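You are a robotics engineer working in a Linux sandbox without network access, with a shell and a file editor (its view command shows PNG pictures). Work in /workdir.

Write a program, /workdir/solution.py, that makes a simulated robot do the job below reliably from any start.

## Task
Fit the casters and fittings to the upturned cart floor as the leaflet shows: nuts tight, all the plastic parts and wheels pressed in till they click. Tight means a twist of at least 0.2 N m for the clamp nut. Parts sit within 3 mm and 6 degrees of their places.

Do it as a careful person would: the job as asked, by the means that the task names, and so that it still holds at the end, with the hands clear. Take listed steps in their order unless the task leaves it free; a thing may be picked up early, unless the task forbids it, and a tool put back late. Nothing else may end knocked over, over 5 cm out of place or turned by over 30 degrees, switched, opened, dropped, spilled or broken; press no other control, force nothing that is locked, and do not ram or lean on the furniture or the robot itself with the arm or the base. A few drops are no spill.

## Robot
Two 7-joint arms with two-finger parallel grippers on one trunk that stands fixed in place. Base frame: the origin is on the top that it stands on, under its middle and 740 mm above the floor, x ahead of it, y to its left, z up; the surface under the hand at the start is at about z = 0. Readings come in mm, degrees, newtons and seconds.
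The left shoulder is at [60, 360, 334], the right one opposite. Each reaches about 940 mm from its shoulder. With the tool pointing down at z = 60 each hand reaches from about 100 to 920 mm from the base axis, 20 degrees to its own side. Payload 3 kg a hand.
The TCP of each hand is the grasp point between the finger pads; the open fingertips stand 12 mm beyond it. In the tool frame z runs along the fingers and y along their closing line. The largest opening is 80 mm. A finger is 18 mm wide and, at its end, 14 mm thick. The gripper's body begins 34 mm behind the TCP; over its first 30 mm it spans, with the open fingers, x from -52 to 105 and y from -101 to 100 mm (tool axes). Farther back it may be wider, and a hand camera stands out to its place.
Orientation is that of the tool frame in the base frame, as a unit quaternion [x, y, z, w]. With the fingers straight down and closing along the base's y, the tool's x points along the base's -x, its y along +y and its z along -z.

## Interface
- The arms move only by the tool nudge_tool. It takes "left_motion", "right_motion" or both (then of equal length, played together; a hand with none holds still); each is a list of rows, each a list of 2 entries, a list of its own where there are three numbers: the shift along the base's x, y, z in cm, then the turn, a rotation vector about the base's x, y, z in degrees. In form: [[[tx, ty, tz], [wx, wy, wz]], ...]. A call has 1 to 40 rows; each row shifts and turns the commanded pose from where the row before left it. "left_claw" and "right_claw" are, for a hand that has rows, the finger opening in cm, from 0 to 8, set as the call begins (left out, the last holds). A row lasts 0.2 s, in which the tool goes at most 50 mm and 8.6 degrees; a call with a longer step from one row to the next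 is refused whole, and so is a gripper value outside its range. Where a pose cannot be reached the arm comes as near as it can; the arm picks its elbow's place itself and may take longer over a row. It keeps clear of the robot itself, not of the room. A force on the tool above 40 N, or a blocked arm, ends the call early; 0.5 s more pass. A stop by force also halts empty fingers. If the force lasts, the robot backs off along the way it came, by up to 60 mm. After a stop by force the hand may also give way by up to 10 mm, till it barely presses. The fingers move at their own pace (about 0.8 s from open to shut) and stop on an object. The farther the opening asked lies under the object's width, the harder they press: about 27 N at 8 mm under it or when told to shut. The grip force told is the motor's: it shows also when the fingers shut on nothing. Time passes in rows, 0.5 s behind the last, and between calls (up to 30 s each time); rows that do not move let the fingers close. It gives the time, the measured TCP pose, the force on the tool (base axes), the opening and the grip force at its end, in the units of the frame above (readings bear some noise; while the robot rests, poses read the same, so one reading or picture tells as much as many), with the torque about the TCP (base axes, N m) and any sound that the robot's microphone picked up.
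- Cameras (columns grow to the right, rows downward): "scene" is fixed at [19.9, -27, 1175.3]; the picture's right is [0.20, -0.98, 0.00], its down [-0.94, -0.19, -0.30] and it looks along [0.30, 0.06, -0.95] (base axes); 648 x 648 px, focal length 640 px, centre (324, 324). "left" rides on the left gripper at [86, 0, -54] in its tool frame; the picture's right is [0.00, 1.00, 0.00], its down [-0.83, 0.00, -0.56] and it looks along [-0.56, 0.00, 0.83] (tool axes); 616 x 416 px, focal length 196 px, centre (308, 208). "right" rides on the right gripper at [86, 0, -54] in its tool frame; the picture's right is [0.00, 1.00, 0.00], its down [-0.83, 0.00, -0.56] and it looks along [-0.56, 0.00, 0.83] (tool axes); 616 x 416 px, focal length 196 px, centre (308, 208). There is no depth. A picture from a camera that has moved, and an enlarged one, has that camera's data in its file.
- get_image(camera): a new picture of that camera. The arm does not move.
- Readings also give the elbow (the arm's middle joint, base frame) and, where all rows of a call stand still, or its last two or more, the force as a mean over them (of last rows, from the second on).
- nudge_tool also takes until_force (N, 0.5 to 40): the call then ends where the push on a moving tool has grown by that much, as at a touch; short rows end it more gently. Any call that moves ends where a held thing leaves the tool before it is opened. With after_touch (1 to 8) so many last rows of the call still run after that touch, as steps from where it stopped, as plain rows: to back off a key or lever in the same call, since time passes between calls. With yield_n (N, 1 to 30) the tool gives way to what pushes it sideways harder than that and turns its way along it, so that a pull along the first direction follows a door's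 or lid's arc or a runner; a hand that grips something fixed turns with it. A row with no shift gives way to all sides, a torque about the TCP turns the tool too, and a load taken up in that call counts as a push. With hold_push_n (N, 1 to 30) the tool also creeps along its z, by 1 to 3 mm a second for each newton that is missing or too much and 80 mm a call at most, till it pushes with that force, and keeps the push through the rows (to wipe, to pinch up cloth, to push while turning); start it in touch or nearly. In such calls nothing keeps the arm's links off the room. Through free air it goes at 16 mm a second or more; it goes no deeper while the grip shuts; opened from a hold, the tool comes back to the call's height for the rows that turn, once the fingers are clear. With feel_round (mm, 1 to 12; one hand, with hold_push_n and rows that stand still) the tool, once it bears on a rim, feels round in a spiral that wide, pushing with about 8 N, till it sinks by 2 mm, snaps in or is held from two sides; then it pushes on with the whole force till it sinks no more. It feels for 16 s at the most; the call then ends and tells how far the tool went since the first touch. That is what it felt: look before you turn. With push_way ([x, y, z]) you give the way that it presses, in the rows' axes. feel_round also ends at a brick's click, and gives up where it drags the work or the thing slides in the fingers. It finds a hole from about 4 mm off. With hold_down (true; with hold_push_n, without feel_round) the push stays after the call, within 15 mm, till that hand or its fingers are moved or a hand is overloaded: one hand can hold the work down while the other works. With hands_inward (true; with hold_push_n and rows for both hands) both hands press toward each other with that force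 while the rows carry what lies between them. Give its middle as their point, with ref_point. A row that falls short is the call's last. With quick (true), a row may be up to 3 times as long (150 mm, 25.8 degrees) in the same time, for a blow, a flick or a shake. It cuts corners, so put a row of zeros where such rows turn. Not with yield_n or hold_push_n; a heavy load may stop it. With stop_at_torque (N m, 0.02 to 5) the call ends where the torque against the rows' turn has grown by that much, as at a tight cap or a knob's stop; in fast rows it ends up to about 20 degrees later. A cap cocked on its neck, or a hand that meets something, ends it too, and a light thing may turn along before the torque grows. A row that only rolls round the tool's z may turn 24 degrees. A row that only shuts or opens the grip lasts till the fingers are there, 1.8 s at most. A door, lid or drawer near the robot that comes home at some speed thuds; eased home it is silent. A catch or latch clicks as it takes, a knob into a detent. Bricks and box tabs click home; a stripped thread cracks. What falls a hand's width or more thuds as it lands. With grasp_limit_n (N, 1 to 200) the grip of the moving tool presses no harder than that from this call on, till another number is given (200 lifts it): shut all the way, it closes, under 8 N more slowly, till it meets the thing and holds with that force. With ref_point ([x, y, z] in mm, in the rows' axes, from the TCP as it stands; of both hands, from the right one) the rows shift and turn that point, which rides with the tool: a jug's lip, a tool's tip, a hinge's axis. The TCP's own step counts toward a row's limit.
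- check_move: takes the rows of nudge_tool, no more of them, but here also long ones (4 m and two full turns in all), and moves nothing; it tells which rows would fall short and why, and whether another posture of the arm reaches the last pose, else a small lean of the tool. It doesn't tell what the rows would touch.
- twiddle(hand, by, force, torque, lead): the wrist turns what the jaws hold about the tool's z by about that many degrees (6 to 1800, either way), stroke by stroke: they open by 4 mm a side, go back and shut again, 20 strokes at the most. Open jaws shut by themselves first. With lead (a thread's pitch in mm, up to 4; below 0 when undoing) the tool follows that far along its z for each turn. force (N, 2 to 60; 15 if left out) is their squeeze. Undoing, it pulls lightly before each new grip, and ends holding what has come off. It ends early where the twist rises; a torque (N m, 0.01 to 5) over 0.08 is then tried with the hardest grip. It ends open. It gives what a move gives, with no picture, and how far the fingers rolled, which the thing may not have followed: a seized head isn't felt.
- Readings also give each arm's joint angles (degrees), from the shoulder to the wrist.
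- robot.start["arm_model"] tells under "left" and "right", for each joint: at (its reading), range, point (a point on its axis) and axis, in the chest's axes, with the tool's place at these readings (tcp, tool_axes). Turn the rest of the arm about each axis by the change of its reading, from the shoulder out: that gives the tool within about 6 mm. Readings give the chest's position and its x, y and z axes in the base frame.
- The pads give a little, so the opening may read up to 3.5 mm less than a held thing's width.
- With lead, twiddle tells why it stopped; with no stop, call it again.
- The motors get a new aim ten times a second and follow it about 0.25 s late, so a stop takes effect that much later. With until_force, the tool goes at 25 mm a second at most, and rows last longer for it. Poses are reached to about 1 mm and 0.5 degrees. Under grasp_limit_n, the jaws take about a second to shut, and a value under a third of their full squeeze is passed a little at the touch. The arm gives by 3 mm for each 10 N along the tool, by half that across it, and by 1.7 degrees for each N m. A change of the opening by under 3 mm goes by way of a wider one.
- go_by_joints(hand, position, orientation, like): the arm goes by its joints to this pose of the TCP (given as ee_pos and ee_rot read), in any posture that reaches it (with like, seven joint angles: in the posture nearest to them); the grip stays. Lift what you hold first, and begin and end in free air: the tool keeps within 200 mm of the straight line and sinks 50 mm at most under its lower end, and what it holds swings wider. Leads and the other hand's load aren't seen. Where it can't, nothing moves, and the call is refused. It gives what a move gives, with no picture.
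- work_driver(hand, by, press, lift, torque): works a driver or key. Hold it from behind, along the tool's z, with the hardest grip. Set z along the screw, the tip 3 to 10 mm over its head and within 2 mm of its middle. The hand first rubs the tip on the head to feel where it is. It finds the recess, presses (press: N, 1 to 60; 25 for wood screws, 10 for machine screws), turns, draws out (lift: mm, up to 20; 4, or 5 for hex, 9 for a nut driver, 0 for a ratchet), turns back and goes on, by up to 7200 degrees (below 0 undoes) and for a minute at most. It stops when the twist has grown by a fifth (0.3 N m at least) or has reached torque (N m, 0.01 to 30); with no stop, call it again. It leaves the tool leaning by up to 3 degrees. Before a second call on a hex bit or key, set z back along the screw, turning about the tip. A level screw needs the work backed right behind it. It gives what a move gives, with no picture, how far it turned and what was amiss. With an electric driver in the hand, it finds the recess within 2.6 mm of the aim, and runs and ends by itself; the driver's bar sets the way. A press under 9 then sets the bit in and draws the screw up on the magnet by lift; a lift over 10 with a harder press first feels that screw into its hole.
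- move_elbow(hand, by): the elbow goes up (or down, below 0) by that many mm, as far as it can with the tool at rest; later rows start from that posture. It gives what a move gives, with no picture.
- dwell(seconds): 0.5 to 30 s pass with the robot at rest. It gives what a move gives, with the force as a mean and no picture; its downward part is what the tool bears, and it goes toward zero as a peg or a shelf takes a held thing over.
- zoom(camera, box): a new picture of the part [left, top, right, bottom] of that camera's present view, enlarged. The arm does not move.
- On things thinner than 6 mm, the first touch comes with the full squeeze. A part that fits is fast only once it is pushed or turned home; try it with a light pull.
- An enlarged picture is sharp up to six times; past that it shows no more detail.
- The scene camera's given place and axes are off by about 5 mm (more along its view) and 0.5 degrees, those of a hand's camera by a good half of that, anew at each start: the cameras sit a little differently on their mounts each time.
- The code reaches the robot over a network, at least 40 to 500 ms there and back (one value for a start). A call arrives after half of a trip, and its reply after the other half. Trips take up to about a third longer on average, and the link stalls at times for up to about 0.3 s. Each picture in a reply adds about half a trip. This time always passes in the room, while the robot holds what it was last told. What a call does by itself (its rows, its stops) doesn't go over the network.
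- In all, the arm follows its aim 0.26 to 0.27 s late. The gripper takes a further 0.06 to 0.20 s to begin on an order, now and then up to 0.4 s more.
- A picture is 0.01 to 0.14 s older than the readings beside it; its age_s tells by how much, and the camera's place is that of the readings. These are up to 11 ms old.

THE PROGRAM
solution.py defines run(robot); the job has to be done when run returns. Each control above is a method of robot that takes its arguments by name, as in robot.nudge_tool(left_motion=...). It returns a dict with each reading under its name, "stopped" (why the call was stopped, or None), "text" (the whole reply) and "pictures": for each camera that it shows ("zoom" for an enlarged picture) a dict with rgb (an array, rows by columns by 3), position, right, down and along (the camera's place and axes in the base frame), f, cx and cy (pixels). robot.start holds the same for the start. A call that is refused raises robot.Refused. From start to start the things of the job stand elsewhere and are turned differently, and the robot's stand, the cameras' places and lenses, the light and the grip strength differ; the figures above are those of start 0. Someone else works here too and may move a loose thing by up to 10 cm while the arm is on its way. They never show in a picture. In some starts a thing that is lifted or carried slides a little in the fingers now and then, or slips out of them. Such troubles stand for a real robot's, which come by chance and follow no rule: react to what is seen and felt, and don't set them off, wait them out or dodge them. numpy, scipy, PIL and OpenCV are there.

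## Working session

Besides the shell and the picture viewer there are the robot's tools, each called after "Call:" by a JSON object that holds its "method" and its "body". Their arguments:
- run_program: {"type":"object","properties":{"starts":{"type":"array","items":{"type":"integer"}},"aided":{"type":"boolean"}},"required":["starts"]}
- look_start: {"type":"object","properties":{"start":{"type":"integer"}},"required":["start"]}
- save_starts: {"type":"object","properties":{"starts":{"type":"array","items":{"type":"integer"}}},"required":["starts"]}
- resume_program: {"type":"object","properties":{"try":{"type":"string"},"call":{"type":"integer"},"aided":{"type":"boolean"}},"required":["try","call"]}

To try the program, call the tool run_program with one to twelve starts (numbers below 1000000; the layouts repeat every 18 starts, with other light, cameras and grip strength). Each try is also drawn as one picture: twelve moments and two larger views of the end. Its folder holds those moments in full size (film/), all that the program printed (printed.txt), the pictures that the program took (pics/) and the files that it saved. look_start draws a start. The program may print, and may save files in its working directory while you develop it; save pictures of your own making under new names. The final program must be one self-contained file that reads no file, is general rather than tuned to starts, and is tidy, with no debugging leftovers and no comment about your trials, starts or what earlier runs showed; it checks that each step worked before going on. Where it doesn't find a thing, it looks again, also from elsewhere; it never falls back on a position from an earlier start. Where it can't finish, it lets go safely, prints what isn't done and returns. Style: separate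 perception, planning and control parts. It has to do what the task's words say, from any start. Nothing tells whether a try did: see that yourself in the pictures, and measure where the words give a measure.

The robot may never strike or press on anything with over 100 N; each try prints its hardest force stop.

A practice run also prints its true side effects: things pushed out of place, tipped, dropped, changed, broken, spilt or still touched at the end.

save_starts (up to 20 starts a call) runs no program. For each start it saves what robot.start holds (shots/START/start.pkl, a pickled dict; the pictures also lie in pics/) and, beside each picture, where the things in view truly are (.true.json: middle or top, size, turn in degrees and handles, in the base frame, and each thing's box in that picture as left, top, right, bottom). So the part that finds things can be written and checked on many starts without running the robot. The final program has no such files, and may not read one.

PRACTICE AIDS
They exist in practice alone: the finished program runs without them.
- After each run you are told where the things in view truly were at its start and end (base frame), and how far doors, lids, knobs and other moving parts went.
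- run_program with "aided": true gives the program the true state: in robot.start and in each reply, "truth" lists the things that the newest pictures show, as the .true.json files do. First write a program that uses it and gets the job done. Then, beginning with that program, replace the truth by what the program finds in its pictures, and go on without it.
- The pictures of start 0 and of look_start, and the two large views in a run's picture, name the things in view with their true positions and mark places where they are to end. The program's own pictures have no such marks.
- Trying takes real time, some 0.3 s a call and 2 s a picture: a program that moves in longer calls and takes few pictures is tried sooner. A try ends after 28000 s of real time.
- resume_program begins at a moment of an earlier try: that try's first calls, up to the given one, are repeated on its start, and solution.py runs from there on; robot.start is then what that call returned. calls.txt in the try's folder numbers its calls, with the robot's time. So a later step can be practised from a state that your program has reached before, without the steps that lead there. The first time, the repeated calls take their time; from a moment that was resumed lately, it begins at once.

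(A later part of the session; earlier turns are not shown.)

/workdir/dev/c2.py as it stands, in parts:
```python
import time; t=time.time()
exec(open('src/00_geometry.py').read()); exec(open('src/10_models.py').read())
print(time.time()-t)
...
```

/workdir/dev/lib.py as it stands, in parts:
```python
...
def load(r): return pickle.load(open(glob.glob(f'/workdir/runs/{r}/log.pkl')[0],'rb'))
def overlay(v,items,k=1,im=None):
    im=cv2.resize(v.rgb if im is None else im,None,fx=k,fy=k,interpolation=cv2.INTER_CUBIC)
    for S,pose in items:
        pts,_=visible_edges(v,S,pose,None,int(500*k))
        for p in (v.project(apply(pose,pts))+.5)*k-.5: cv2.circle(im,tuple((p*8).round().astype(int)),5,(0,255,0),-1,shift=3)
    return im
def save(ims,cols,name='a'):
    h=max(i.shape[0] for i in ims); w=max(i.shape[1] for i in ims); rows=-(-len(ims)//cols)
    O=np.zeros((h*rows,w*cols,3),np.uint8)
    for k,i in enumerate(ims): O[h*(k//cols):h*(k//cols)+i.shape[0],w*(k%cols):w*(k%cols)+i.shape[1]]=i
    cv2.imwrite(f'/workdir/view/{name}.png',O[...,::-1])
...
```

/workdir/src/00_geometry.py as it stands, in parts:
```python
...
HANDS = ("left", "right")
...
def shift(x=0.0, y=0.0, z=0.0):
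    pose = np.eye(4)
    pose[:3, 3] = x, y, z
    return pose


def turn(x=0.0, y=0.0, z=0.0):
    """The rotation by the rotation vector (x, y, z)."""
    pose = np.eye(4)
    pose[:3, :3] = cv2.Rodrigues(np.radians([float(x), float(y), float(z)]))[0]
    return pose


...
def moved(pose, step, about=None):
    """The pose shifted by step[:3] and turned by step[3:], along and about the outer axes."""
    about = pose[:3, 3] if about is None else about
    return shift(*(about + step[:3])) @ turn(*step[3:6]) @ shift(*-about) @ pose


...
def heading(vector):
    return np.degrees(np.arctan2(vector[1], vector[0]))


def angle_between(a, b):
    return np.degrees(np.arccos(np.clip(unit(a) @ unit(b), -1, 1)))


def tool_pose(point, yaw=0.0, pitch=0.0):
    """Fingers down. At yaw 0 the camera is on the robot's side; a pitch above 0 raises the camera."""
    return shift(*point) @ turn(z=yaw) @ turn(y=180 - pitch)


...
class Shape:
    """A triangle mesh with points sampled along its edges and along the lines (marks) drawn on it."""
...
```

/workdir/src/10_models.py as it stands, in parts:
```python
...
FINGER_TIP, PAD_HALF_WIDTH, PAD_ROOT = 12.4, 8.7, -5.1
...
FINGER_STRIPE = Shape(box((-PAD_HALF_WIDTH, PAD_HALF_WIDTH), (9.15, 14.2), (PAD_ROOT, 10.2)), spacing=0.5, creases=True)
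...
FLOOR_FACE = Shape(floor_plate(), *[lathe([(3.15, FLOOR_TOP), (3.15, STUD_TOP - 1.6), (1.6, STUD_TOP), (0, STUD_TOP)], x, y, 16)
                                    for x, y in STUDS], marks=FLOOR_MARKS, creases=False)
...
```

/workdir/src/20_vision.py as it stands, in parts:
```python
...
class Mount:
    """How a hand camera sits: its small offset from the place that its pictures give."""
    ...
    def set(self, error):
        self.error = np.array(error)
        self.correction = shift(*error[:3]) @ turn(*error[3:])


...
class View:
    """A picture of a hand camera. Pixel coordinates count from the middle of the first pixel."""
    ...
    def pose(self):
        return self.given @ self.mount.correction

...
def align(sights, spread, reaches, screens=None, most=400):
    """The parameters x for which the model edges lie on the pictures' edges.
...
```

```bash
cd /workdir && cat src/20_vision.py && cat dev/lib.py dev/c4.py dev/base0.py
```

```text
# ======================================================================================================
# Perception
# ======================================================================================================

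CAMERA_IN_TOOL = np.array([[0.0, -0.8269, -0.5624, 85.8], [1.0, 0.0, 0.0, 0.0],
                           [0.0, -0.5624, 0.8269, -53.5], [0.0, 0.0, 0.0, 1.0]])

PLAN_STEP = 2.0
PLAN = np.stack(np.meshgrid(np.arange(-20, 800, PLAN_STEP), np.arange(-780, 780, PLAN_STEP), indexing="ij"), axis=-1)


class Mount:
    """How a hand camera sits: its small offset from the place that its pictures give."""

    def __init__(self):
        self.error = np.zeros(6)
        self.correction = np.eye(4)
        self.table_colour = np.array([-0.17, 0.0, 4.7])

    def set(self, error):
        self.error = np.array(error)
        self.correction = shift(*error[:3]) @ turn(*error[3:])


def ramp(values, zero, one):
    return np.clip((values - zero) / (one - zero), 0, 1)


def colour_classes(rgb, mount):
    """How well (0 to 1) each pixel suits each class of colour. The blue of the table serves as the reference."""
    red, green, blue = cv2.split(np.log(cv2.GaussianBlur(rgb, (0, 0), 0.7).astype(np.float32) + 4))
    channels = [red - blue, green - (red + blue) / 2, (red + green + blue) / 3]
    blueish = (channels[0] < -0.04) & (np.abs(channels[1]) < 0.07) & (channels[2] > 4)
    if blueish.mean() > 0.04:
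        mount.table_colour = np.array([np.median(channel[blueish][::7]) for channel in channels])
    warm, lime, light = (channel - np.float32(usual) for channel, usual in zip(channels, mount.table_colour))
    tinted, grey = ramp(warm, 0.07, 0.17), ramp(np.abs(lime), 0.11, 0.07)
    hue = lime / np.maximum(warm, 0.3)
    return {
        "table": (1 - tinted) * grey * ramp(light, 0.6, 0.45),
        "pale": np.maximum(tinted, ramp(light, 0.45, 0.6)) * grey * ramp(warm, 0.68, 0.55) * ramp(light, -0.55, -0.3),
        "black": tinted * ramp(light, -0.2, -0.5),
        "red": ramp(warm, 0.4, 0.6) * ramp(hue, -0.13, -0.19) * ramp(light, -1.3, -1.0),
        "brown": ramp(warm, 0.4, 0.62) * ramp(hue, -0.19, -0.13) * ramp(hue, 0.07, 0.03) * ramp(light, -1.1, -0.8),
        "wood": ramp(warm, 0.3, 0.45) * ramp(hue, 0.0, 0.05) * ramp(hue, 0.22, 0.17) * ramp(light, -1.0, -0.7),
        "yellow": ramp(warm, 0.6, 0.85) * ramp(hue, 0.15, 0.21)}


class View:
    """A picture of a hand camera. Pixel coordinates count from the middle of the first pixel."""

    def __init__(self, picture, mount, opening):
        self.rgb = np.ascontiguousarray(picture["rgb"])
        self.mount, self.opening = mount, opening
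        self.given = np.eye(4)
        self.given[:3] = np.array([picture[key] for key in ("right", "down", "along", "position")]).T
        self.tool = self.given @ inv(CAMERA_IN_TOOL)
        self.f = picture["f"]
        self.centre = np.array([picture["cx"], picture["cy"]]) - 0.5
        self.size = np.array(self.rgb.shape[1::-1])
        self._slopes, self._edge_maps, self._outlines = {}, {}, {}

    @property
    def pose(self):
        return self.given @ self.mount.correction

    @cached_property
    def colours(self):
        return colour_classes(self.rgb, self.mount)

    def local(self, points):
        pose = self.pose
        return (points - pose[:3, 3]) @ pose[:3, :3]

    def project(self, points):
        local = self.local(points)
        return self.centre + self.f * local[..., :2] / np.maximum(local[..., 2:], 1.0)

    def scale(self, point):
        """Pixels per mm at a point."""
        return self.f / max(self.local(point)[2], 1.0)

    def at_height(self, pixels, z):
        """Where the rays through the pixels reach the height z."""
        pose = self.pose
        rays = np.concatenate([(pixels - self.centre) / self.f, np.ones_like(pixels[..., :1])], axis=-1) @ pose[:3, :3].T
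        return pose[:3, 3] + rays * (z - pose[2, 3]) / np.minimum(rays[..., 2:], -1e-3)

    def holds(self, pixels, border=0):
        return np.all((pixels >= border) & (pixels <= self.size - 1 - border), axis=-1)

    def hidden(self, points, triangles):
        """Which of the points lie behind one of the triangles."""
        eye = self.pose[:3, 3]
        a, b, c = np.moveaxis(triangles - eye, 1, 0)
        sides = np.stack([np.cross(b, c), np.cross(c, a), np.cross(a, b)])
        volume = np.sum(a * sides[0], axis=1)
        sides = (sides[:, volume < -1e-6] / volume[volume < -1e-6, None]).astype(np.float32)
        u, v, w = sides @ (points - eye).T.astype(np.float32)
        return np.any((u >= 0) & (v >= 0) & (w >= 0) & (u + v + w > 1.004), axis=0)

    def silhouette(self, triangles, grow=0):
        mask = np.zeros(self.rgb.shape[:2], np.uint8)
        local = self.local(triangles)
        facing = np.sum(np.cross(local[:, 0], local[:, 1]) * local[:, 2], axis=1) < 0
        triangles = triangles[facing & (local[..., 2].min(axis=1) > 5)]
        for corners in np.clip(self.project(triangles) * 8, -1e5, 1e5).round().astype(np.int32):
            cv2.fillConvexPoly(mask, corners, 1, shift=3)
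        return (cv2.dilate(mask, np.ones((2 * grow + 1,) * 2, np.uint8)) if grow else mask) > 0

    def outline(self, thing):
        key = thing.kind, thing.pose.tobytes()
        if key not in self._outlines:
            self._outlines[key] = self.silhouette(thing.triangles, grow=2)
        return self._outlines[key]

    def plan_homography(self, z):
        """From (column, row) of the plan at the height z to pixels."""
        pose = self.pose
        lens = np.array([[self.f, 0, self.centre[0]], [0, self.f, self.centre[1]], [0, 0, 1]])
        return lens @ pose[:3, :3].T @ np.c_[[0, PLAN_STEP, 0], [PLAN_STEP, 0, 0], np.r_[PLAN[0, 0], z] - pose[:3, 3]]

    def slopes(self, blur):
        """The gradient of the three colours, scaled so that a step reads alike at every blur."""
        blur = max(0.7, round(blur * 2) / 2)
        if blur not in self._slopes:
            smooth = cv2.GaussianBlur(np.sqrt(self.rgb.astype(np.float32) + 8), (0, 0), blur)
            self._slopes[blur] = [cv2.Sobel(smooth, -1, dx, 1 - dx) * np.hypot(blur, 0.8) / 8 for dx in (1, 0)]
        return self._slopes[blur]

    def edge_strength(self, pixels, normals, blur):
        """0 to 1: how clearly an edge runs through each pixel, square to its normal."""
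        pixels = pixels.astype(np.float32)
        gx, gy = (cv2.remap(slope, pixels, None, cv2.INTER_LINEAR) for slope in self.slopes(blur))
        across = norm(gx * normals[..., :1] + gy * normals[..., 1:], axis=-1)
        along = norm(gy * normals[..., :1] - gx * normals[..., 1:], axis=-1)
        strength = np.maximum(across - along, 0)
        return strength / (strength + 0.3)

    def edge_maps(self, tolerance):
        """For eight directions of the normal: the clearest edge within the tolerance (pixels) of each pixel."""
        tolerance = max(1, round(tolerance))
        if tolerance not in self._edge_maps:
            gx, gy = self.slopes(min(tolerance / 3, 2.0))
            xx, xy, yy = ((a * b).sum(axis=2) for a, b in ((gx, gx), (gx, gy), (gy, gy)))
            maps = []
            for angle in np.arange(8) * np.pi / 8:
                c, s = np.float32(np.cos(angle)), np.float32(np.sin(angle))
                across = np.abs(c * c * xx + 2 * c * s * xy + s * s * yy)
                strength = np.maximum(np.sqrt(across) - 1.5 * np.sqrt(np.abs(xx + yy - across)), 0)
                maps.append(cv2.dilate(strength / (strength + 0.3), np.ones((2 * tolerance + 1,) * 2, np.uint8)))
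            self._edge_maps[tolerance] = np.array(maps, np.float16)
        return self._edge_maps[tolerance]

    def sample(self, image, pixels, *layer):
        """The image's values at the pixels; 0 outside the picture."""
        column, row = np.moveaxis(np.clip(pixels + 0.5, 0, self.size - 1).astype(int), -1, 0)
        return image[(*layer, row, column)] * self.holds(pixels)

    @cached_property
    def hand(self):
        return np.concatenate([apply(self.tool, PALM)] + [
            apply(self.tool @ turn(z=angle) @ shift(y=self.opening / 2), FINGER) for angle in (0, 180)])

    @cached_property
    def hand_mask(self):
        mask = self.silhouette(self.hand, grow=round(2 * self.f / 100))
        mask[max(0, int(self.centre[1] + 0.76 * self.f)):] = True
        return mask


def visible_edges(view, shape, pose, screens=None, most=400):
    """The edge points of a shape that a view shows, with their tangents, in the shape's own frame."""
    rays = shape.points - apply(inv(pose), view.pose[:3, 3])
    first, second = np.sum(rays * shape.first, axis=1) < 0, np.sum(rays * shape.second, axis=1) < 0
    index = np.flatnonzero((first != second) | (shape.sharp & first))
    index = index[view.holds(view.project(apply(pose, shape.points[index])), 3)]
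    if len(index) > most:
        index = index[np.linspace(0, len(index) - 1, most).astype(int)]
    triangles = apply(pose, shape.triangles)
    triangles = np.concatenate([triangles, view.hand] + ([] if screens is None else [screens]))
    index = index[~view.hidden(apply(pose, shape.points[index]), triangles)]
    return shape.points[index], shape.tangents[index]


def edge_pixels(view, pose, points, tangents):
    pixels = view.project(apply(pose, points))
    direction = unit(view.project(apply(pose, points + 0.2 * tangents)) - pixels)
    return pixels, direction[:, ::-1] * [-1, 1]


def match_edges(view, pixels, normals, reach):
    """For each model edge point, the way (pixels) along its normal to the picture's edge, and a weight."""
    offsets = np.linspace(-reach, reach, 21)
    strength = view.edge_strength(pixels[:, None] + offsets[:, None] * normals[:, None], normals[:, None], reach / 5)
    left, middle, right = strength[:, :-2], strength[:, 1:-1], strength[:, 2:]
    peaks = np.where((middle > left) & (middle >= right), middle, 0) * np.exp(-1.2 * (offsets[1:-1] / reach) ** 2)
    best = np.arange(len(pixels)), peaks.argmax(axis=1)
    fraction = (left[best] - right[best]) / np.minimum(2 * (left[best] + right[best] - 2 * middle[best]), -1e-6)
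    return offsets[1:-1][best[1]] + np.clip(fraction, -0.5, 0.5) * reach / 10, np.where(peaks[best] > 0, middle[best], 0)


def align(sights, spread, reaches, screens=None, most=400):
    """The parameters x for which the model edges lie on the pictures' edges.

    sights(x) lists (view, shape, pose), spread gives the usual size of each parameter, and reaches the
    distances (mm) over which edges are sought, one for each round.
    """
    x, spread = np.zeros(len(spread)), np.asarray(spread, float) + 1e-6
    for reach in reaches:
        matches = {}
        for number, (view, shape, pose) in enumerate(sights(x)):
            points, tangents = visible_edges(view, shape, pose, screens, most)
            if len(points) >= 8:
                pixels, normals = edge_pixels(view, pose, points, tangents)
                width = max(2.0, reach * view.scale(apply(pose, points.mean(axis=0))))
                way, weight = match_edges(view, pixels, normals, width)
                matches[number] = points, normals / width, pixels + way[:, None] * normals, weight
        if not matches:
            break

        def misses(values):
            seen = sights(values)
            return np.concatenate([np.sum((seen[number][0].project(apply(seen[number][2], points)) - found) * normals, axis=1)
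                                   for number, (points, normals, found, _) in matches.items()])

        miss = misses(x)
        jacobian = np.stack([(misses(x + step) - miss) / 0.01 for step in np.eye(len(x)) * 0.01], axis=1)
        trust, step = np.concatenate([match[3] for match in matches.values()]) ** 2, np.zeros(len(x))
        for tolerance in (0.8, 0.5, 0.3, 0.2, 0.2):
            weighted = jacobian.T * trust / (1 + ((miss + jacobian @ step) / tolerance) ** 2) ** 2
            prior = 1 / (spread ** 2 + (x + step) ** 2 / 4)
            step = -np.linalg.solve(weighted @ jacobian + np.diag(prior), weighted @ miss + prior * x)
        x = x + step
    sights(x)
    return x


class Search:
    """Looks for things of one kind in some views, leaving aside what the known things explain."""

    def __init__(self, views, kind, known):
        self.views, self.kind, self.known = views, kind, known
        self._evidence = {}

    def evidence(self, view):
        """From -1 (another colour) over 0 (hidden or explained) to 1 (the kind's colour), for each pixel."""
        if view not in self._evidence:
            covered = {colour: np.zeros(view.rgb.shape[:2], bool) for colour in view.colours}
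            for thing in self.known:
                for colour in thing.kind.colours:
                    covered[colour] |= view.outline(thing)
            match = np.max([view.colours[colour] * ~covered[colour] for colour in self.kind.colours], axis=0)
            evidence = np.where(np.any(list(covered.values()), axis=0), match, 2 * match - 1)
            self._evidence[view] = np.where(view.hand_mask, 0, evidence).astype(np.float32)
        return self._evidence[view]

    def screens(self, point):
        """The triangles of the known things that may hide something at a point."""
        near = [thing.triangles for thing in self.known
                if norm(thing.middle - point) < thing.kind.shape.radius + self.kind.shape.radius + 25]
        return np.concatenate(near) if near else None

    def best_views(self, point, most=3):
        def worth(view):
            pixels = view.project(point + min(self.kind.shape.radius, 60) * 0.7 * circle(1, 0, sides=6))
            return view.sample(~view.hand_mask, pixels).mean() ** 2 * view.scale(point) * unit(view.pose[:3, 3] - point)[2]
        ranked = sorted(self.views, key=worth, reverse=True)[:most]
        return [view for view in ranked if worth(view) > 0.25 * worth(ranked[0])]

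    def quality(self, views, pose, screens):
        """0 to 1: how well the edges and the colour in the views suit the thing at a pose."""
        shape, sums = self.kind.shape, np.zeros(5)
        for view in views:
            points, tangents = visible_edges(view, shape, pose, screens, 250)
            if len(points) < 8:
                continue
            scale = view.scale(apply(pose, shape.middle))
            pixels, normals = edge_pixels(view, pose, points, tangents)
            offsets = np.linspace(-1, 1, 3)[:, None] * max(0.6, 0.3 * scale)
            edges = view.edge_strength(pixels[:, None] + offsets * normals[:, None], normals[:, None], scale / 4).max(axis=1)
            outline = view.silhouette(apply(pose, shape.triangles))
            border = cv2.dilate(outline.view(np.uint8), np.ones((3, 3)), iterations=int(3 + 2 * scale)) > cv2.dilate(
                outline.view(np.uint8), np.ones((3, 3)), iterations=2)
            inside, outside = self.evidence(view)[outline], self.evidence(view)[border]
            if len(inside) and len(outside):
                sums += len(points) * scale * np.array([1, edges.mean(), np.maximum(inside, 0).mean(),
                                                        max(np.abs(inside).mean(), 0.5), np.maximum(outside, 0).mean()])
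        _, edges, coloured, telling, spilt = sums / max(sums[0], 1e-9)
        return edges * (coloured / max(telling, 1e-9)) * (1 - 0.7 * spilt)

    def guesses(self, views, point, radius, heights, screens):
        """Rough poses near a point, the best one for each way of lying, height and heading."""
        shape = self.kind.shape
        step = max(2.0, radius / 7)
        grid = np.arange(-radius, radius + 0.1, step)
        offsets = np.array([(x, y) for x in grid for y in grid if np.hypot(x, y) <= radius + 0.1])
        skin_points = shape.skin[np.linspace(0, len(shape.skin) - 1, 50).astype(int)]
        for number, rest in enumerate(self.kind.rests):
            yaw_step = np.clip(np.degrees(2 * step / shape.radius), 3, 15)
            for z, yaw in itertools.product(heights, np.arange(0, self.kind.period(rest), yaw_step)
                                            if self.kind.period(rest) > 15 else [0]):
                pose = shift(point[0], point[1], z) @ turn(z=yaw) @ rest
                edge_sum, colour_sum, count = 0, 0, 0
                for view in views:
                    points, tangents = visible_edges(view, shape, pose, screens, 110)
                    if len(points) < 8:
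                        continue
                    normals = edge_pixels(view, pose, points, tangents)[1]
                    spots = apply(pose, np.concatenate([points, skin_points]))
                    pixels = view.project(spots)
                    pixels = pixels + np.tensordot(offsets, [view.project(spots + axis) - pixels for axis in np.eye(3)[:2]], 1)
                    direction = np.round(np.arctan2(normals[:, 1], normals[:, 0]) * 8 / np.pi).astype(int) % 8
                    maps = view.edge_maps(0.6 * step * view.scale(np.r_[point[:2], 15]))
                    edge_sum += view.sample(maps, pixels[:, :len(points)], direction).sum(axis=1, dtype=float)
                    colour_sum += view.sample(self.evidence(view), pixels[:, len(points):]).mean(axis=1) * len(points)
                    count += len(points)
                if count:
                    scores = edge_sum / count * (1 + colour_sum / count)
                    yield scores.max(), number, shift(*offsets[scores.argmax()]) @ pose

    def refine(self, views, pose, screens, reach=3.0, rise=0.0):
        shape = self.kind.shape
        middle = apply(pose, shape.middle)
        reaches = np.geomspace(reach, max(0.6, min(reach, 2 / views[0].scale(middle))), 4)
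        step = align(lambda x: [(view, shape, moved(pose, np.r_[x[:3], 0, 0, x[3]], middle)) for view in views],
                     [reach, reach, rise, 5], reaches, screens, 250)
        return moved(pose, np.r_[step[:3], 0, 0, step[3]], middle)

    def near(self, point, radius, heights=(0.0,)):
        """(quality, pose) of the best fit whose middle lies about within a radius of a point."""
        point = np.r_[point[:2], heights[-1] + self.kind.shape.middle[2]]
        views, screens = self.best_views(point), self.screens(point)
        ranked = sorted(self.guesses(views[:2], point, radius, heights, screens), key=lambda guess: -guess[0])
        fits, tried = [(0.0, None)], []
        for score, number, pose in ranked:
            alike = [other for way, other in tried if way == number]
            if score < 0.7 * ranked[0][0] or len(alike) >= 3 or any(
                    angle_between(pose[:2, :3].ravel(), other[:2, :3].ravel()) < 20 and abs(pose[2, 3] - other[2, 3]) < 1
                    for other in alike):
                continue
            tried.append((number, pose))
            pose = self.refine(views, pose, screens, max(3.0, radius / 5))
            fits.append((self.quality(views, pose, screens) * (0.95 if number else 1), pose))
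        return max(fits, key=lambda fit: fit[0])

    def spots(self, most, region=None):
        """Places on the table whose colour suggests the kind, the likeliest first."""
        shape = self.kind.shape
        total, weights = 0, 1e-6
        for view in self.views:
            warp = view.plan_homography(min(shape.middle[2], 25) if shape.radius < 45 else 5.0)
            flags = cv2.WARP_INVERSE_MAP | cv2.INTER_LINEAR
            weight = cv2.warpPerspective((~view.hand_mask).astype(np.float32), warp, PLAN.shape[1::-1], flags=flags)
            weight *= (np.sum((PLAN - view.pose[:2, 3]) ** 2, axis=2) / view.pose[2, 3] ** 2 + 1) ** -3 * (
                (PLAN - view.pose[:2, 3]) @ view.pose[:2, 2] > view.pose[2, 3] * view.pose[2, 2])
            total = total + weight * cv2.warpPerspective(self.evidence(view), warp, PLAN.shape[1::-1], flags=flags)
            weights = weights + weight
        plan, best = (total / weights).astype(np.float32), np.full(PLAN.shape[:2], -1, np.float32)
        half = int(shape.radius / PLAN_STEP) + 7
        rest = self.kind.rests[0]
        for yaw in np.arange(0, self.kind.period(rest), 15 if shape.radius < 100 else 5):
            footprint = np.zeros((2 * half + 1,) * 2, np.uint8)
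            for corners in apply(turn(z=yaw) @ rest, shape.triangles)[..., 1::-1] / PLAN_STEP + half:
                cv2.fillConvexPoly(footprint, corners.round().astype(np.int32), 1)
            border = cv2.dilate(footprint, np.ones((11, 11))) - cv2.dilate(footprint, np.ones((5, 5)))
            template = footprint / footprint.sum() - 0.5 * border / border.sum()
            best = np.maximum(best, cv2.filter2D(plan, -1, template.astype(np.float32), borderType=cv2.BORDER_CONSTANT))
        if region is not None:
            best[~region] = -1
        spots = []
        while len(spots) < most and best.max() > 0.1:
            spots.append(PLAN[np.unravel_index(best.argmax(), best.shape)])
            best[norm(PLAN - spots[-1], axis=2) < min(shape.radius, 30) + 3] = -1
        return spots

import pickle,sys,glob,time,os
for _f in sorted(glob.glob('/workdir/src/*.py')): exec(compile(open(_f).read(),_f,'exec'))
np.set_printoptions(precision=2,suppress=True,linewidth=200)
def load(r): return pickle.load(open(glob.glob(f'/workdir/runs/{r}/log.pkl')[0],'rb'))
def overlay(v,items,k=1,im=None):
    im=cv2.resize(v.rgb if im is None else im,None,fx=k,fy=k,interpolation=cv2.INTER_CUBIC)
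    for S,pose in items:
        pts,_=visible_edges(v,S,pose,None,int(500*k))
        for p in (v.project(apply(pose,pts))+.5)*k-.5: cv2.circle(im,tuple((p*8).round().astype(int)),5,(0,255,0),-1,shift=3)
    return im
def save(ims,cols,name='a'):
    h=max(i.shape[0] for i in ims); w=max(i.shape[1] for i in ims); rows=-(-len(ims)//cols)
    O=np.zeros((h*rows,w*cols,3),np.uint8)
    for k,i in enumerate(ims): O[h*(k//cols):h*(k//cols)+i.shape[0],w*(k%cols):w*(k%cols)+i.shape[1]]=i
    cv2.imwrite(f'/workdir/view/{name}.png',O[...,::-1])
def classes(v):
    col=dict(table=(40,70,160),pale=(255,255,255),black=(70,70,70),tyre=(120,0,60),brown=(255,90,0),wood=(0,170,0),yellow=(255,255,0))
    return np.clip(sum(v.colours[k][...,None]*np.array(c) for k,c in col.items()),0,255).astype(np.uint8)
exec(open('dev/lib.py').read())
cv2.setNumThreads(1)
ims=[]
for s in map(int,sys.argv[1:]):
    L=load(f'00[89]_start{s}'); M={h:Mount() for h in HANDS}; V=[View(p,M[p['cam']],80) for p in L[:-1]]
    known=[Thing(ARM_FOOT,shift(60,y)) for y in(360,-360)]+[Thing(POST_FOOT,shift())]; out=[]
    for kind in (FLOOR,LEAFLET,BLOCK,STRIPS,CARTON):
        t=time.time(); S=Search(V,kind,known); sp=S.spots(2); fits=[S.near(p,20 if kind in(FLOOR,BLOCK,STRIPS) else 42) for p in sp]
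        q,pose=max(fits,key=lambda f:f[0]); known.append(Thing(kind,pose))
        if kind is FLOOR: F=pose; known.append(Thing(BATTENS,pose))
        rel=pose if kind is FLOOR else inv(F)@pose
        out.append(f"{kind.name} {[round(float(f[0]),2) for f in fits]} {rel[:2,3].round(0)} {heading(rel[:,0]):.1f} {time.time()-t:.1f}s")
    print(s,' | '.join(out)); ims.append(overlay(V[1],[(t.kind.shape,t.pose) for t in known])); ims.append(overlay(V[2],[(t.kind.shape,t.pose) for t in known]))
save(ims[:6],3)
import numpy as np, time, pickle
from scipy.spatial.transform import Rotation as Rot
R0=np.diag([-1.,1,-1])
def Rz(a): return Rot.from_euler('z',a,degrees=True).as_matrix()
def Ry(a): return Rot.from_euler('y',a,degrees=True).as_matrix()
def Rx(a): return Rot.from_euler('x',a,degrees=True).as_matrix()
def ori(yaw,pitch=0): return Rz(yaw)@R0@Ry(pitch)
class B:
    def __init__(s,robot):
        s.r=robot; s.st=robot.start; s.log=[]
        if 'left_ee_pos' not in s.st: s.st=robot.dwell(seconds=0.5)
    def pose(s,h): return np.array(s.st[h+'_ee_pos']),Rot.from_quat(s.st[h+'_ee_rot']).as_matrix()
    def rows(s,h,p,R=None,v=40,w=8):
        p0,Ra=s.pose(h)
        if R is None: R=Ra
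        d=np.array(p,float)-p0; rv=Rot.from_matrix(R@Ra.T).as_rotvec(degrees=True)
        n=int(max(1,np.ceil(np.linalg.norm(d)/v),np.ceil(np.linalg.norm(rv)/w)))
        return [[(d/n/10).tolist(),(rv/n).tolist()]]*n
    def go(s,h,p,R=None,v=40,w=8,claw=None,still=0,**k):
        rows=s.rows(h,p,R,v,w)+[[[0,0,0],[0,0,0]]]*still
        if claw is not None: k[h+'_claw']=claw/10
        for i in range(0,len(rows),40):
            s.st=s.r.nudge_tool(**{h+'_motion':rows[i:i+40]},**k)
            if s.st['stopped']: print('STOP',s.st['stopped']); break
        return s.st
    def grip(s,h,wd,**k):
        s.st=s.r.nudge_tool(**{h+'_motion':[[[0,0,0],[0,0,0]]],h+'_claw':wd/10},**k); return s.st
    def say(s,h,tag=''):
        st=s.st
        print(tag,st['time_s'],st[h+'_ee_pos'],st[h+'_ee_rot'],'F',st[h+'_contact_force'],'M',st[h+'_moment'],'w',st[h+'_gripper_width'],st[h+'_gripper_force'],st['stopped'],{k:v for k,v in st.items() if not k.startswith(('left','right','chest','time_s','text','truth','pictures','stopped','arm_model'))})
    def pic(s,cam,tag=''):
        p=s.r.get_image(camera=cam)['pictures'][cam]; s.rec(cam,p,tag); return p
    def rec(s,cam,p,tag):
        s.log.append(dict(p,cam=cam,tag=tag,pose={h:s.pose(h) for h in('left','right')},width={h:s.st[h+'_gripper_width'] for h in('left','right')}))
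    def zoom(s,h,pt,rad,tag='',cam=None):
        cam=cam or h
        p,R=s.pose(h); c=p+R@[86.3,0,-53.6]
        A=np.array([R@[0,1,0],R@[-.8268,0,-.5625],R@[-.5625,0,.8268]])
        q=A@(np.array(pt)-c); u=308+195.9*q[0]/q[2]; v=208+195.9*q[1]/q[2]
        hh=min(208,max(195.9*rad/q[2],34.7)); hw=hh*616/416
        u=np.clip(u,hw,616-hw); v=np.clip(v,hh,416-hh)
        z=s.r.zoom(camera=cam,box=[int(u-hw),int(v-hh),int(u+hw),int(v+hh)])['pictures']['zoom']; s.rec(cam,z,tag); return z
    def save(s): pickle.dump(s.log,open('log.pkl','wb'))
```

View /workdir/start0/pics/000_scene.png

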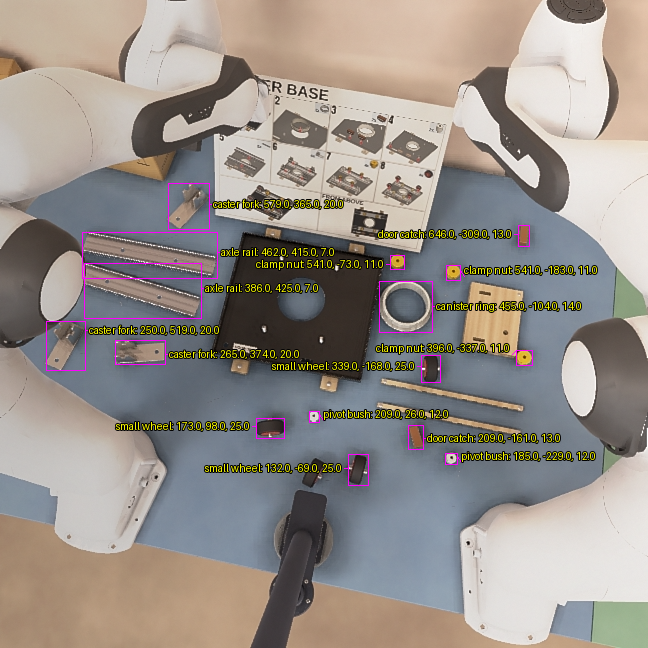

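```bash
cd /workdir && (python dev/c4.py 0 1 3 4 5 6 7 8 & python dev/c4.py 9 10 11 12 13 14 15 16 17 ; wait) 2>&1 | sort -n; cat lst.py; ls runs; python - <<'E'
import pickle
L=pickle.load(open('runs/008_start0/log.pkl','rb'))
for t in L[-1]: print(t)
E
```

```text
0 cart floor [0.68, 0.44] [424.  93.] -0.3 3.8s | leaflet [0.69, 0.69] [148.   4.] 0.2 2.9s | block [0.78, 0.33] [  37. -364.] -179.9 1.1s | strips [0.77, 0.68] [-146. -309.] 0.1 1.8s | carton [0.63, 0.23] [290. 443.] -3.6 1.6s
1 cart floor [0.61, 0.41] [429.  94.] 0.1 4.2s | leaflet [0.62, 0.62] [148.   6.] -0.2 4.1s | block [0.69, 0.31] [  34. -363.] 180.0 1.4s | strips [0.75, 0.65] [-151. -308.] 0.4 1.9s | carton [0.64, 0.64] [292. 438.] -4.2 1.4s
3 cart floor [0.65, 0.43] [425.  92.] -0.2 3.1s | leaflet [0.7, 0.7] [148.   1.] 0.1 2.9s | block [0.72, 0.34] [  38. -367.] 0.4 1.2s | strips [0.78, 0.69] [-145. -311.] -179.9 1.9s | carton [0.67, 0.67] [290. 439.] 176.0 1.7s
4 cart floor [0.53, 0.34] [ 428. -100.] 0.1 3.6s | leaflet [0.65, 0.63] [146.  -5.] 0.1 3.3s | block [0.78, 0.22] [  34. -368.] 0.1 1.0s | strips [0.75, 0.66] [-149. -313.] 0.1 1.7s | carton [0.59, 0.26] [290. 433.] 176.0 1.7s
5 cart floor [0.7, 0.44] [425.  47.] -0.1 3.6s | leaflet [0.79, 0.3] [148.   1.] -0.0 2.4s | block [0.77, 0.3] [  36. -367.] -0.1 0.7s | strips [0.73, 0.63] [-148. -311.] -0.0 1.9s | carton [0.67, 0.68] [291. 438.] -3.7 1.6s
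6 cart floor [0.57, 0.36] [427.  50.] -0.1 3.2s | leaflet [0.73, 0.23] [147.  -1.] -0.1 2.8s | block [0.65, 0.16] [  34. -369.] -0.0 0.9s | strips [0.75, 0.66] [-147. -316.] 0.1 2.0s | carton [0.63, 0.63] [292. 438.] 176.1 1.4s
7 cart floor [0.63, 0.43] [426.  96.] -0.1 3.3s | leaflet [0.7, 0.7] [148.  -0.] -0.0 3.0s | block [0.66, 0.34] [  36. -370.] -179.9 1.0s | strips [0.79, 0.7] [-148. -312.] 0.2 1.7s | carton [0.6, 0.22] [291. 439.] -3.9 1.5s
8 cart floor [0.54, 0.29] [429.   0.] 0.2 4.0s | leaflet [0.62, 0.48] [-170.  785.] -90.3 2.6s | block [0.78, 0.24] [  30. -373.] 179.9 1.0s | strips [0.71, 0.62] [-153. -317.] -0.1 2.2s | carton [0.66, 0.56] [292. 434.] -4.3 1.3s
9 cart floor [0.72, 0.41] [427.  98.] 0.1 3.6s | leaflet [0.69, 0.67] [149.  -6.] 0.6 3.4s | block [0.64, 0.31] [  36. -372.] -179.9 1.0s | strips [0.62, 0.54] [-146. -319.] 0.5 1.5s | carton [0.65, 0.22] [291. 439.] 175.8 1.4s
10 cart floor [0.6, 0.35] [430.  95.] -0.1 3.1s | leaflet [0.65, 0.67] [147.   1.] -0.1 2.8s | block [0.69, 0.36] [  36. -366.] 179.8 0.9s | strips [0.66, 0.58] [-147. -311.] 0.2 1.7s | carton [0.57, 0.57] [286. 440.] -3.7 1.3s
11 cart floor [0.54, 0.39] [ 429. -102.] 0.1 2.9s | leaflet [0.68, 0.66] [145.  -3.] -0.4 3.0s | block [0.78, 0.33] [  35. -367.] -0.1 1.0s | strips [0.8, 0.73] [-148. -312.] 0.0 2.0s | carton [0.61, 0.25] [321. 463.] 85.8 1.6s
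12 cart floor [0.65, 0.43] [ 429. -106.] 0.0 3.7s | leaflet [0.67, 0.66] [147.   3.] -0.2 3.4s | block [0.82, 0.35] [  35. -368.] 180.0 0.9s | strips [0.77, 0.68] [-149. -313.] 0.6 1.5s | carton [0.62, 0.23] [321. 469.] 85.9 1.4s
13 cart floor [0.61, 0.36] [426. 100.] -0.1 3.6s | leaflet [0.64, 0.59] [149.  -6.] 0.1 3.4s | block [0.77, 0.32] [  36. -374.] 0.1 1.2s | strips [0.78, 0.69] [-148. -319.] 179.7 2.1s | carton [0.53, 0.52] [291. 440.] -4.0 1.5s
14 cart floor [0.7, 0.45] [427.  99.] 0.1 3.3s | leaflet [0.69, 0.69] [138.   8.] -0.0 3.0s | block [0.77, 0.35] [  35. -369.] 179.6 1.1s | strips [0.74, 0.64] [-150. -313.] -0.2 1.5s | carton [0.62, 0.21] [292. 439.] 175.9 1.2s
15 cart floor [0.63, 0.4] [ 426. -104.] -0.2 3.0s | leaflet [0.67, 0.66] [148.   3.] 0.1 3.1s | block [0.82, 0.34] [  36. -367.] 179.9 0.8s | strips [0.76, 0.66] [-147. -312.] 179.4 1.9s | carton [0.62, 0.23] [322. 470.] 86.2 1.8s
16 cart floor [0.62, 0.41] [429.  -4.] 0.6 3.4s | leaflet [0.7, 0.5] [-165.  785.] -90.3 2.8s | block [0.77, 0.21] [  27. -366.] 179.4 1.2s | strips [0.79, 0.64] [-156. -308.] -0.6 1.9s | carton [0.7, 0.57] [295. 436.] 175.9 1.4s
17 cart floor [0.64, 0.41] [ 425. -101.] 0.0 3.4s | leaflet [0.71, 0.69] [149.  -1.] -0.2 2.9s | block [0.78, 0.28] [  34. -371.] 179.2 0.9s | strips [0.73, 0.68] [-149. -310.] -0.1 1.5s | carton [0.62, 0.51] [324. 465.] 85.9 1.4s
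import json
for s in range(18):
    T={}
    for c in ('scene','left','right'):
        d=json.load(open(f'shots/{s}/pics/000_{c}.true.json'))
        for k in d:
            if k not in('time_s','things'): print('KEY',k,d[k])
        for t in d['things']:
            T[(t['name'],tuple(t['centre']))]=t
    print(s,len(T),'; '.join(f"{t['name'].split()[-1]} {int(t['centre'][0])},{int(t['centre'][1])},{int(t['centre'][2])} y{int(t['yaw'])}"+(f" TILT{t['tilt']}" if t['tilt'] else '') for k,t in sorted(T.items())))
002_start1
003_start2
004_start2
005_start2
006_start2
007_start2
008_start0
008_start1
008_start2
008_start3
008_start4
008_start5
008_start6
008_start7
008_start8
009_start10
009_start11
009_start12
009_start13
009_start14
009_start15
009_start16
009_start17
009_start9
010_start2
{'name': 'axle rail', 'centre': [386.0, 425.0, 7.0], 'size': [268.0, 40.0, 14.0], 'yaw': -96.0, 'tilt': 0, 'foot_top_z': [0.0, 14.0]}
{'name': 'axle rail', 'centre': [462.0, 415.0, 7.0], 'size': [268.0, 40.0, 14.0], 'yaw': -90.0, 'tilt': 0, 'foot_top_z': [0.0, 14.0]}
{'name': 'caster fork', 'centre': [579.0, 365.0, 20.0], 'size': [34.0, 90.0, 40.0], 'yaw': -117.0, 'tilt': 0, 'foot_top_z': [0.0, 40.0]}
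{'name': 'caster fork', 'centre': [290.0, 630.0, 20.0], 'size': [34.0, 90.0, 40.0], 'yaw': -175.0, 'tilt': 0, 'foot_top_z': [0.0, 40.0]}
{'name': 'caster fork', 'centre': [265.0, 374.0, 20.0], 'size': [34.0, 90.0, 40.0], 'yaw': 16.0, 'tilt': 0, 'foot_top_z': [0.0, 40.0]}
{'name': 'caster fork', 'centre': [250.0, 519.0, 20.0], 'size': [34.0, 90.0, 40.0], 'yaw': -102.0, 'tilt': 0, 'foot_top_z': [0.0, 40.0]}
{'name': 'canister ring', 'centre': [455.0, -104.0, 14.0], 'size': [102.0, 102.0, 28.0], 'yaw': -89.0, 'tilt': 0, 'foot_top_z': [0.0, 28.0]}
{'name': 'door catch', 'centre': [209.0, -161.0, 13.0], 'size': [38.0, 16.0, 25.0], 'yaw': -153.0, 'tilt': 0, 'foot_top_z': [0.0, 25.0]}
{'name': 'door catch', 'centre': [646.0, -309.0, 13.0], 'size': [38.0, 16.0, 25.0], 'yaw': 1.0, 'tilt': 0, 'foot_top_z': [0.0, 25.0]}
{'name': 'pivot bush', 'centre': [209.0, 26.0, 12.0], 'size': [18.0, 18.0, 24.0], 'yaw': 132.0, 'tilt': 0, 'foot_top_z': [0.0, 24.0]}
{'name': 'pivot bush', 'centre': [185.0, -229.0, 12.0], 'size': [18.0, 18.0, 24.0], 'yaw': 146.0, 'tilt': 0, 'foot_top_z': [0.0, 24.0]}
{'name': 'clamp nut', 'centre': [541.0, -73.0, 11.0], 'size': [26.0, 26.0, 22.0], 'yaw': -65.0, 'tilt': 0, 'foot_top_z': [0.0, 22.0]}
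{'name': 'clamp nut', 'centre': [396.0, -337.0, 11.0], 'size': [26.0, 26.0, 22.0], 'yaw': 36.0, 'tilt': 0, 'foot_top_z': [0.0, 22.0]}
{'name': 'clamp nut', 'centre': [541.0, -183.0, 11.0], 'size': [26.0, 26.0, 22.0], 'yaw': 154.0, 'tilt': 0, 'foot_top_z': [0.0, 22.0]}
{'name': 'small wheel', 'centre': [173.0, 98.0, 25.0], 'size': [34.0, 49.0, 49.0], 'yaw': 17.0, 'tilt': 0, 'foot_top_z': [0.0, 49.0]}
{'name': 'small wheel', 'centre': [132.0, -69.0, 25.0], 'size': [34.0, 49.0, 49.0], 'yaw': 86.0, 'tilt': 0, 'foot_top_z': [0.0, 49.0]}
{'name': 'clamp nut', 'centre': [431.0, -449.0, 11.0], 'size': [26.0, 26.0, 22.0], 'yaw': -114.0, 'tilt': 0, 'foot_top_z': [0.0, 22.0]}
```

```bash
cd /workdir && cat > dev/c5.py <<'E'
exec(open('dev/lib.py').read())
L=load('010_start2')
for i,p in enumerate(L):
    v=View(p,Mount(),p['width'][p['cam']]); T=v.tool
    print(i,p['cam'],p['tag'],T[:3,3].round(0),'yaw',round(heading(T[:3,1])-90),'pitch',round(angle_between(T[:3,2],-UP)),'f',round(v.f),v.size,round(v.opening,1), (T[:3,3]-p['pose'][p['cam']][0]).round(2))
print(tool_pose([0,0,0],0,30)); print(tool_pose([0,0,0],40,30)[:3,:3]-Rotation.from_euler('z',40,degrees=True).as_matrix()@np.diag([-1,1,-1])@Rotation.from_euler('y',30,degrees=True).as_matrix())
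E
python dev/c5.py; cat dev/e6.py
```

```text
0 right floor [447.  96. 329.] yaw 0 pitch 30 f 554 [616 416] 79.9 [ 0.73 -0.46 -0.1 ]
1 right floor [446. 122. 146.] yaw 60 pitch 30 f 324 [616 416] 79.9 [ 0.33 -0.19 -0.17]
2 right floor [406. 121. 150.] yaw -230 pitch 30 f 329 [616 416] 79.9 [ 0.42 -0.27 -0.16]
3 right floor [434.  66. 147.] yaw -230 pitch 0 f 329 [616 416] 79.9 [ 0.73 -0.55 -0.11]
4 right floor [415. 106. 150.] yaw -40 pitch 10 f 327 [616 416] 79.9 [-0.12  0.25 -0.16]
5 right floor [358. 176.  63.] yaw 0 pitch 20 f 384 [616 416] 79.9 [ 0.47 -0.04 -0.39]
6 right floor [357.  15.  67.] yaw 0 pitch 20 f 394 [616 416] 79.9 [ 0.31 -0.12 -0.3 ]
7 right floor [342.  97. 122.] yaw 0 pitch 10 f 346 [616 416] 79.9 [-0.2  -0.29 -0.64]
8 right floor [428.  96.  56.] yaw 0 pitch 55 f 259 [616 416] 79.9 [ 1.06 -0.23 -0.28]
9 right finger [427.  97. 107.] yaw 0 pitch 0 f 401 [616 416] 79.9 [-0.01 -0.11 -0.48]
10 right finger [427.  97. 107.] yaw 0 pitch 0 f 566 [616 416] 39.9 [-0.01 -0.11 -0.38]
11 right finger [427.  97. 107.] yaw 0 pitch 0 f 959 [616 416] 0.0 [-0.12 -0.1  -0.38]
12 left floor [445.  95. 330.] yaw 0 pitch 30 f 558 [616 416] 80.3 [-0.23 -0.22 -0.06]
13 left floor [441.  69. 146.] yaw -60 pitch 30 f 324 [616 416] 80.3 [-0.06  0.25  0.05]
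14 left floor [407.  73. 149.] yaw -130 pitch 30 f 329 [616 416] 80.3 [-0.16 -0.07 -0.21]
15 left floor [433. 126. 145.] yaw -130 pitch 0 f 327 [616 416] 80.3 [ 0.36  0.66 -0.21]
16 left floor [416.  86. 153.] yaw 40 pitch 10 f 330 [616 416] 80.3 [-0.17 -0.07 -0.07]
17 left floor [359. 178.  65.] yaw 0 pitch 21 f 389 [616 416] 80.3 [-0.3   0.03 -0.04]
18 left floor [357.  14.  62.] yaw 0 pitch 20 f 381 [616 416] 80.3 [-0.01  0.24 -0.22]
19 left floor [341.  96. 126.] yaw 0 pitch 10 f 351 [616 416] 80.3 [-0.43 -0.12 -0.57]
20 left floor [426.  96.  56.] yaw 0 pitch 55 f 258 [616 416] 80.3 [0.3  0.1  0.04]
21 left finger [425.  96. 108.] yaw 0 pitch 0 f 401 [616 416] 80.3 [-0.31 -0.06 -0.16]
22 left finger [425.  96. 108.] yaw 0 pitch 0 f 566 [616 416] 40.2 [-0.3  -0.06 -0.07]
23 left finger [425.  96. 108.] yaw 0 pitch 0 f 959 [616 416] 0.0 [-0.31 -0.06 -0.17]
[[-0.87  0.    0.5   0.  ]
 [ 0.    1.    0.    0.  ]
 [-0.5   0.   -0.87  0.  ]
 [ 0.    0.    0.    1.  ]]
[[ 0.    0.    0.77]
 [ 0.   -0.    0.64]
 [-1.    0.    0.  ]]
def run(robot):
    b=B(robot); F=np.array([427.5,96,18])
    def view(h,pt,yaw,pitch,dist,rad,tag):
        R=ori(yaw,pitch); cam=np.array(pt)-dist*(R@[-.5625,0,.8268]); p=cam-R@[85.8,0,-53.5]
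        b.go(h,p,R,still=2); b.zoom(h,pt,rad,tag)
    def touch(h,p,d,L,tag,R=ori(0),clear=70):
        q=b.pose(h)[0]
        b.go(h,[p[0],p[1],max(clear,p[2])],R); b.go(h,p,R,still=1); b.go(h,p,R,still=2)
        f0=np.array(b.st[h+'_contact_force'])
        b.go(h,np.array(p)+np.array(d)*L,R,v=1.0,until_force=3)
        b.st=robot.dwell(seconds=.5); print(tag,b.st[h+'_ee_pos'],b.st[h+'_ee_rot'],(np.array(b.st[h+'_contact_force'])-f0).round(1))
        b.go(h,p,R); b.go(h,[p[0],p[1],max(clear,p[2])],R)
    b.go('left',[400,560,300],ori(0))
    for h,s in (('right',1),('left',-1)):
        b.go(h,[450,b.pose(h)[0][1],290],ori(0))
        view(h,F,0,30,400,150,'floor'); view(h,F,s*60,30,220,140,'floor'); view(h,F,s*130,30,220,140,'floor');view(h,F+[-20,0,0],s*130,0,220,140,'floor')
        view(h,F,-s*40,10,220,140,'floor')
        view(h,F+[-100,80,0],0,20,130,70,'floor'); view(h,F+[-100,-80,0],0,20,130,70,'floor'); view(h,F+[-40,0,0],0,-10,200,120,'floor'); view(h,F+[-60,0,0],0,55,150,120,'floor')
        b.go(h,F+[0,0,90],ori(0),still=2)
        for w in (80,40,0):
            b.grip(h,w); b.st=robot.dwell(seconds=1); p,R=b.pose(h); print('w',w,b.st[h+'_gripper_width'])
            b.zoom(h,p,20+w*.35,'finger')
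        touch(h,F+[-75,0,22],[0,0,-1],20,'floor front'); touch(h,F+[75,0,22],[0,0,-1],20,'floor back')
        touch(h,F+[-75,55,40],[0,0,-1],20,'stud top')
        touch(h,F+[-75-16,55,20],[1,0,0],12,'stud +x'); touch(h,F+[-75+16,55,20],[-1,0,0],12,'stud -x')
        touch(h,F+[-75,55-22,20],[0,1,0],12,'stud +y'); touch(h,F+[-75,55+22,20],[0,-1,0],12,'stud -y')
        if h=='right':
            touch(h,F+[-137,0,34],[0,0,-1],24,'rim door'); touch(h,F+[0,-140,34],[0,0,-1],24,'rim side'); touch(h,F+[109,0,34],[0,0,-1],24,'rim back')
            b.go(h,[450,0,120]); b.go(h,[460,-270,120])
            touch(h,[460,-270,45],[0,0,-1],25,'block'); touch(h,[303,-150,40],[0,0,-1],30,'strip'); touch(h,[400,-420,20],[0,0,-1],15,'table')
            b.go(h,[400,-420,250]); b.go(h,[400,-560,300],claw=80)
    b.save()
```

```bash
cd /workdir && sed -i 's/turn(y=180 - pitch)/turn(y=180 + pitch)/' src/00_geometry.py && python - <<'E'
import re
s=open('src/10_models.py').read()
s=re.sub(r'FINGER_STRIPE = .*\n','''FINGER_STRIPE = np.array([(PAD_HALF_WIDTH + 0.1, y, z) for y, z in ((9.2, -5.8), (14.3, -5.8), (14.3, 9.6), (9.2, 9.6))])
STRIPE_MARKS = [Shape(loop[None, :3], marks=[loop], spacing=0.4) for loop in (FINGER_STRIPE, FINGER_STRIPE[::-1] * [1, -1, 1])]
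''',s)
open('src/10_models.py','w').write(s)
E
cat >> src/20_vision.py <<'E'

def calibrate(views, floor):
    """Sets the mounts of both cameras from their views of the floor and of the fingers; gives the floor's true pose."""
    mounts = list(dict.fromkeys(view.mount for view in views))
    errors = [mount.error for mount in mounts]

    def sights(x):
        for number, (mount, error) in enumerate(zip(mounts, errors)):
            mount.set(error + x[3 + 8 * number:9 + 8 * number])
        seen = [(view, FLOOR_FACE, moved(floor, np.r_[x[:2], 0, 0, 0, x[2]])) for view in views]
        for view, (number, side) in itertools.product(views, enumerate((1, -1))):
            play = x[9 + 8 * mounts.index(view.mount) + number]
            seen.append((view, STRIPE_MARKS[number], view.tool @ shift(y=side * view.opening / 2 + play)))
        return seen

    x = align(sights, [3, 3, 0.5] + [3, 3, 3, 0.3, 0.3, 0.3, 0.3, 0.3] * len(mounts), (6, 5, 4, 3, 2, 1.5, 1, 1))
    return moved(floor, np.r_[x[:2], 0, 0, 0, x[2]])
E
cat > dev/c5.py <<'E'
exec(open('dev/lib.py').read())
L=load('010_start2')
for name,idx in dict(all=range(24),nofinger=[0,1,2,3,4,5,6,7,8,12,13,14,15,16,17,18,19,20],a=[1,2,4,9,13,14,16,21],b=[1,2,4,5,6,10,13,14,16,17,18,22],c=[2,7,9,14,19,21]).items():
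    M={h:Mount() for h in HANDS}; V=[View(L[i],M[L[i]['cam']],L[i]['width'][L[i]['cam']]) for i in idx]
    t=time.time(); F=calibrate(V,shift(429,93)@turn(z=.4))
    print(name,F[:2,3],round(heading(F[:,0]),3),M['left'].error,M['right'].error,round(time.time()-t,1))
    if name=='all': save([overlay(V[i],[(STRIPE_MARKS[n],V[i].tool@shift(y=s*V[i].opening/2)) for n,s in enumerate((1,-1))]+[(FLOOR_FACE,F)]) for i in (10,13)],2)
E
python dev/c5.py
```

```text
all [427.25  96.02] 0.022 [ 1.52 -1.08  1.81  0.09 -0.05  0.11] [ 1.2   0.5  -4.03  0.06  0.02  0.28] 6.4
nofinger [427.23  96.05] 0.06 [ 1.41 -1.06  1.66  0.09 -0.04  0.1 ] [ 1.13  0.55 -4.06  0.06  0.04  0.25] 2.9
a [427.15  96.  ] 0.144 [ 1.44 -1.35  1.68  0.07 -0.03 -0.02] [ 0.87  0.51 -4.06  0.07  0.1   0.17] 1.3
b [427.13  96.03] 0.071 [ 1.3  -1.17  1.52  0.1  -0.01  0.05] [ 1.1   0.39 -4.2   0.04  0.05  0.24] 2.3
c [426.99  96.01] 0.112 [ 1.38 -1.32  1.62  0.05  0.    0.06] [ 0.89  0.45 -4.1   0.03  0.11  0.21] 1.0
```

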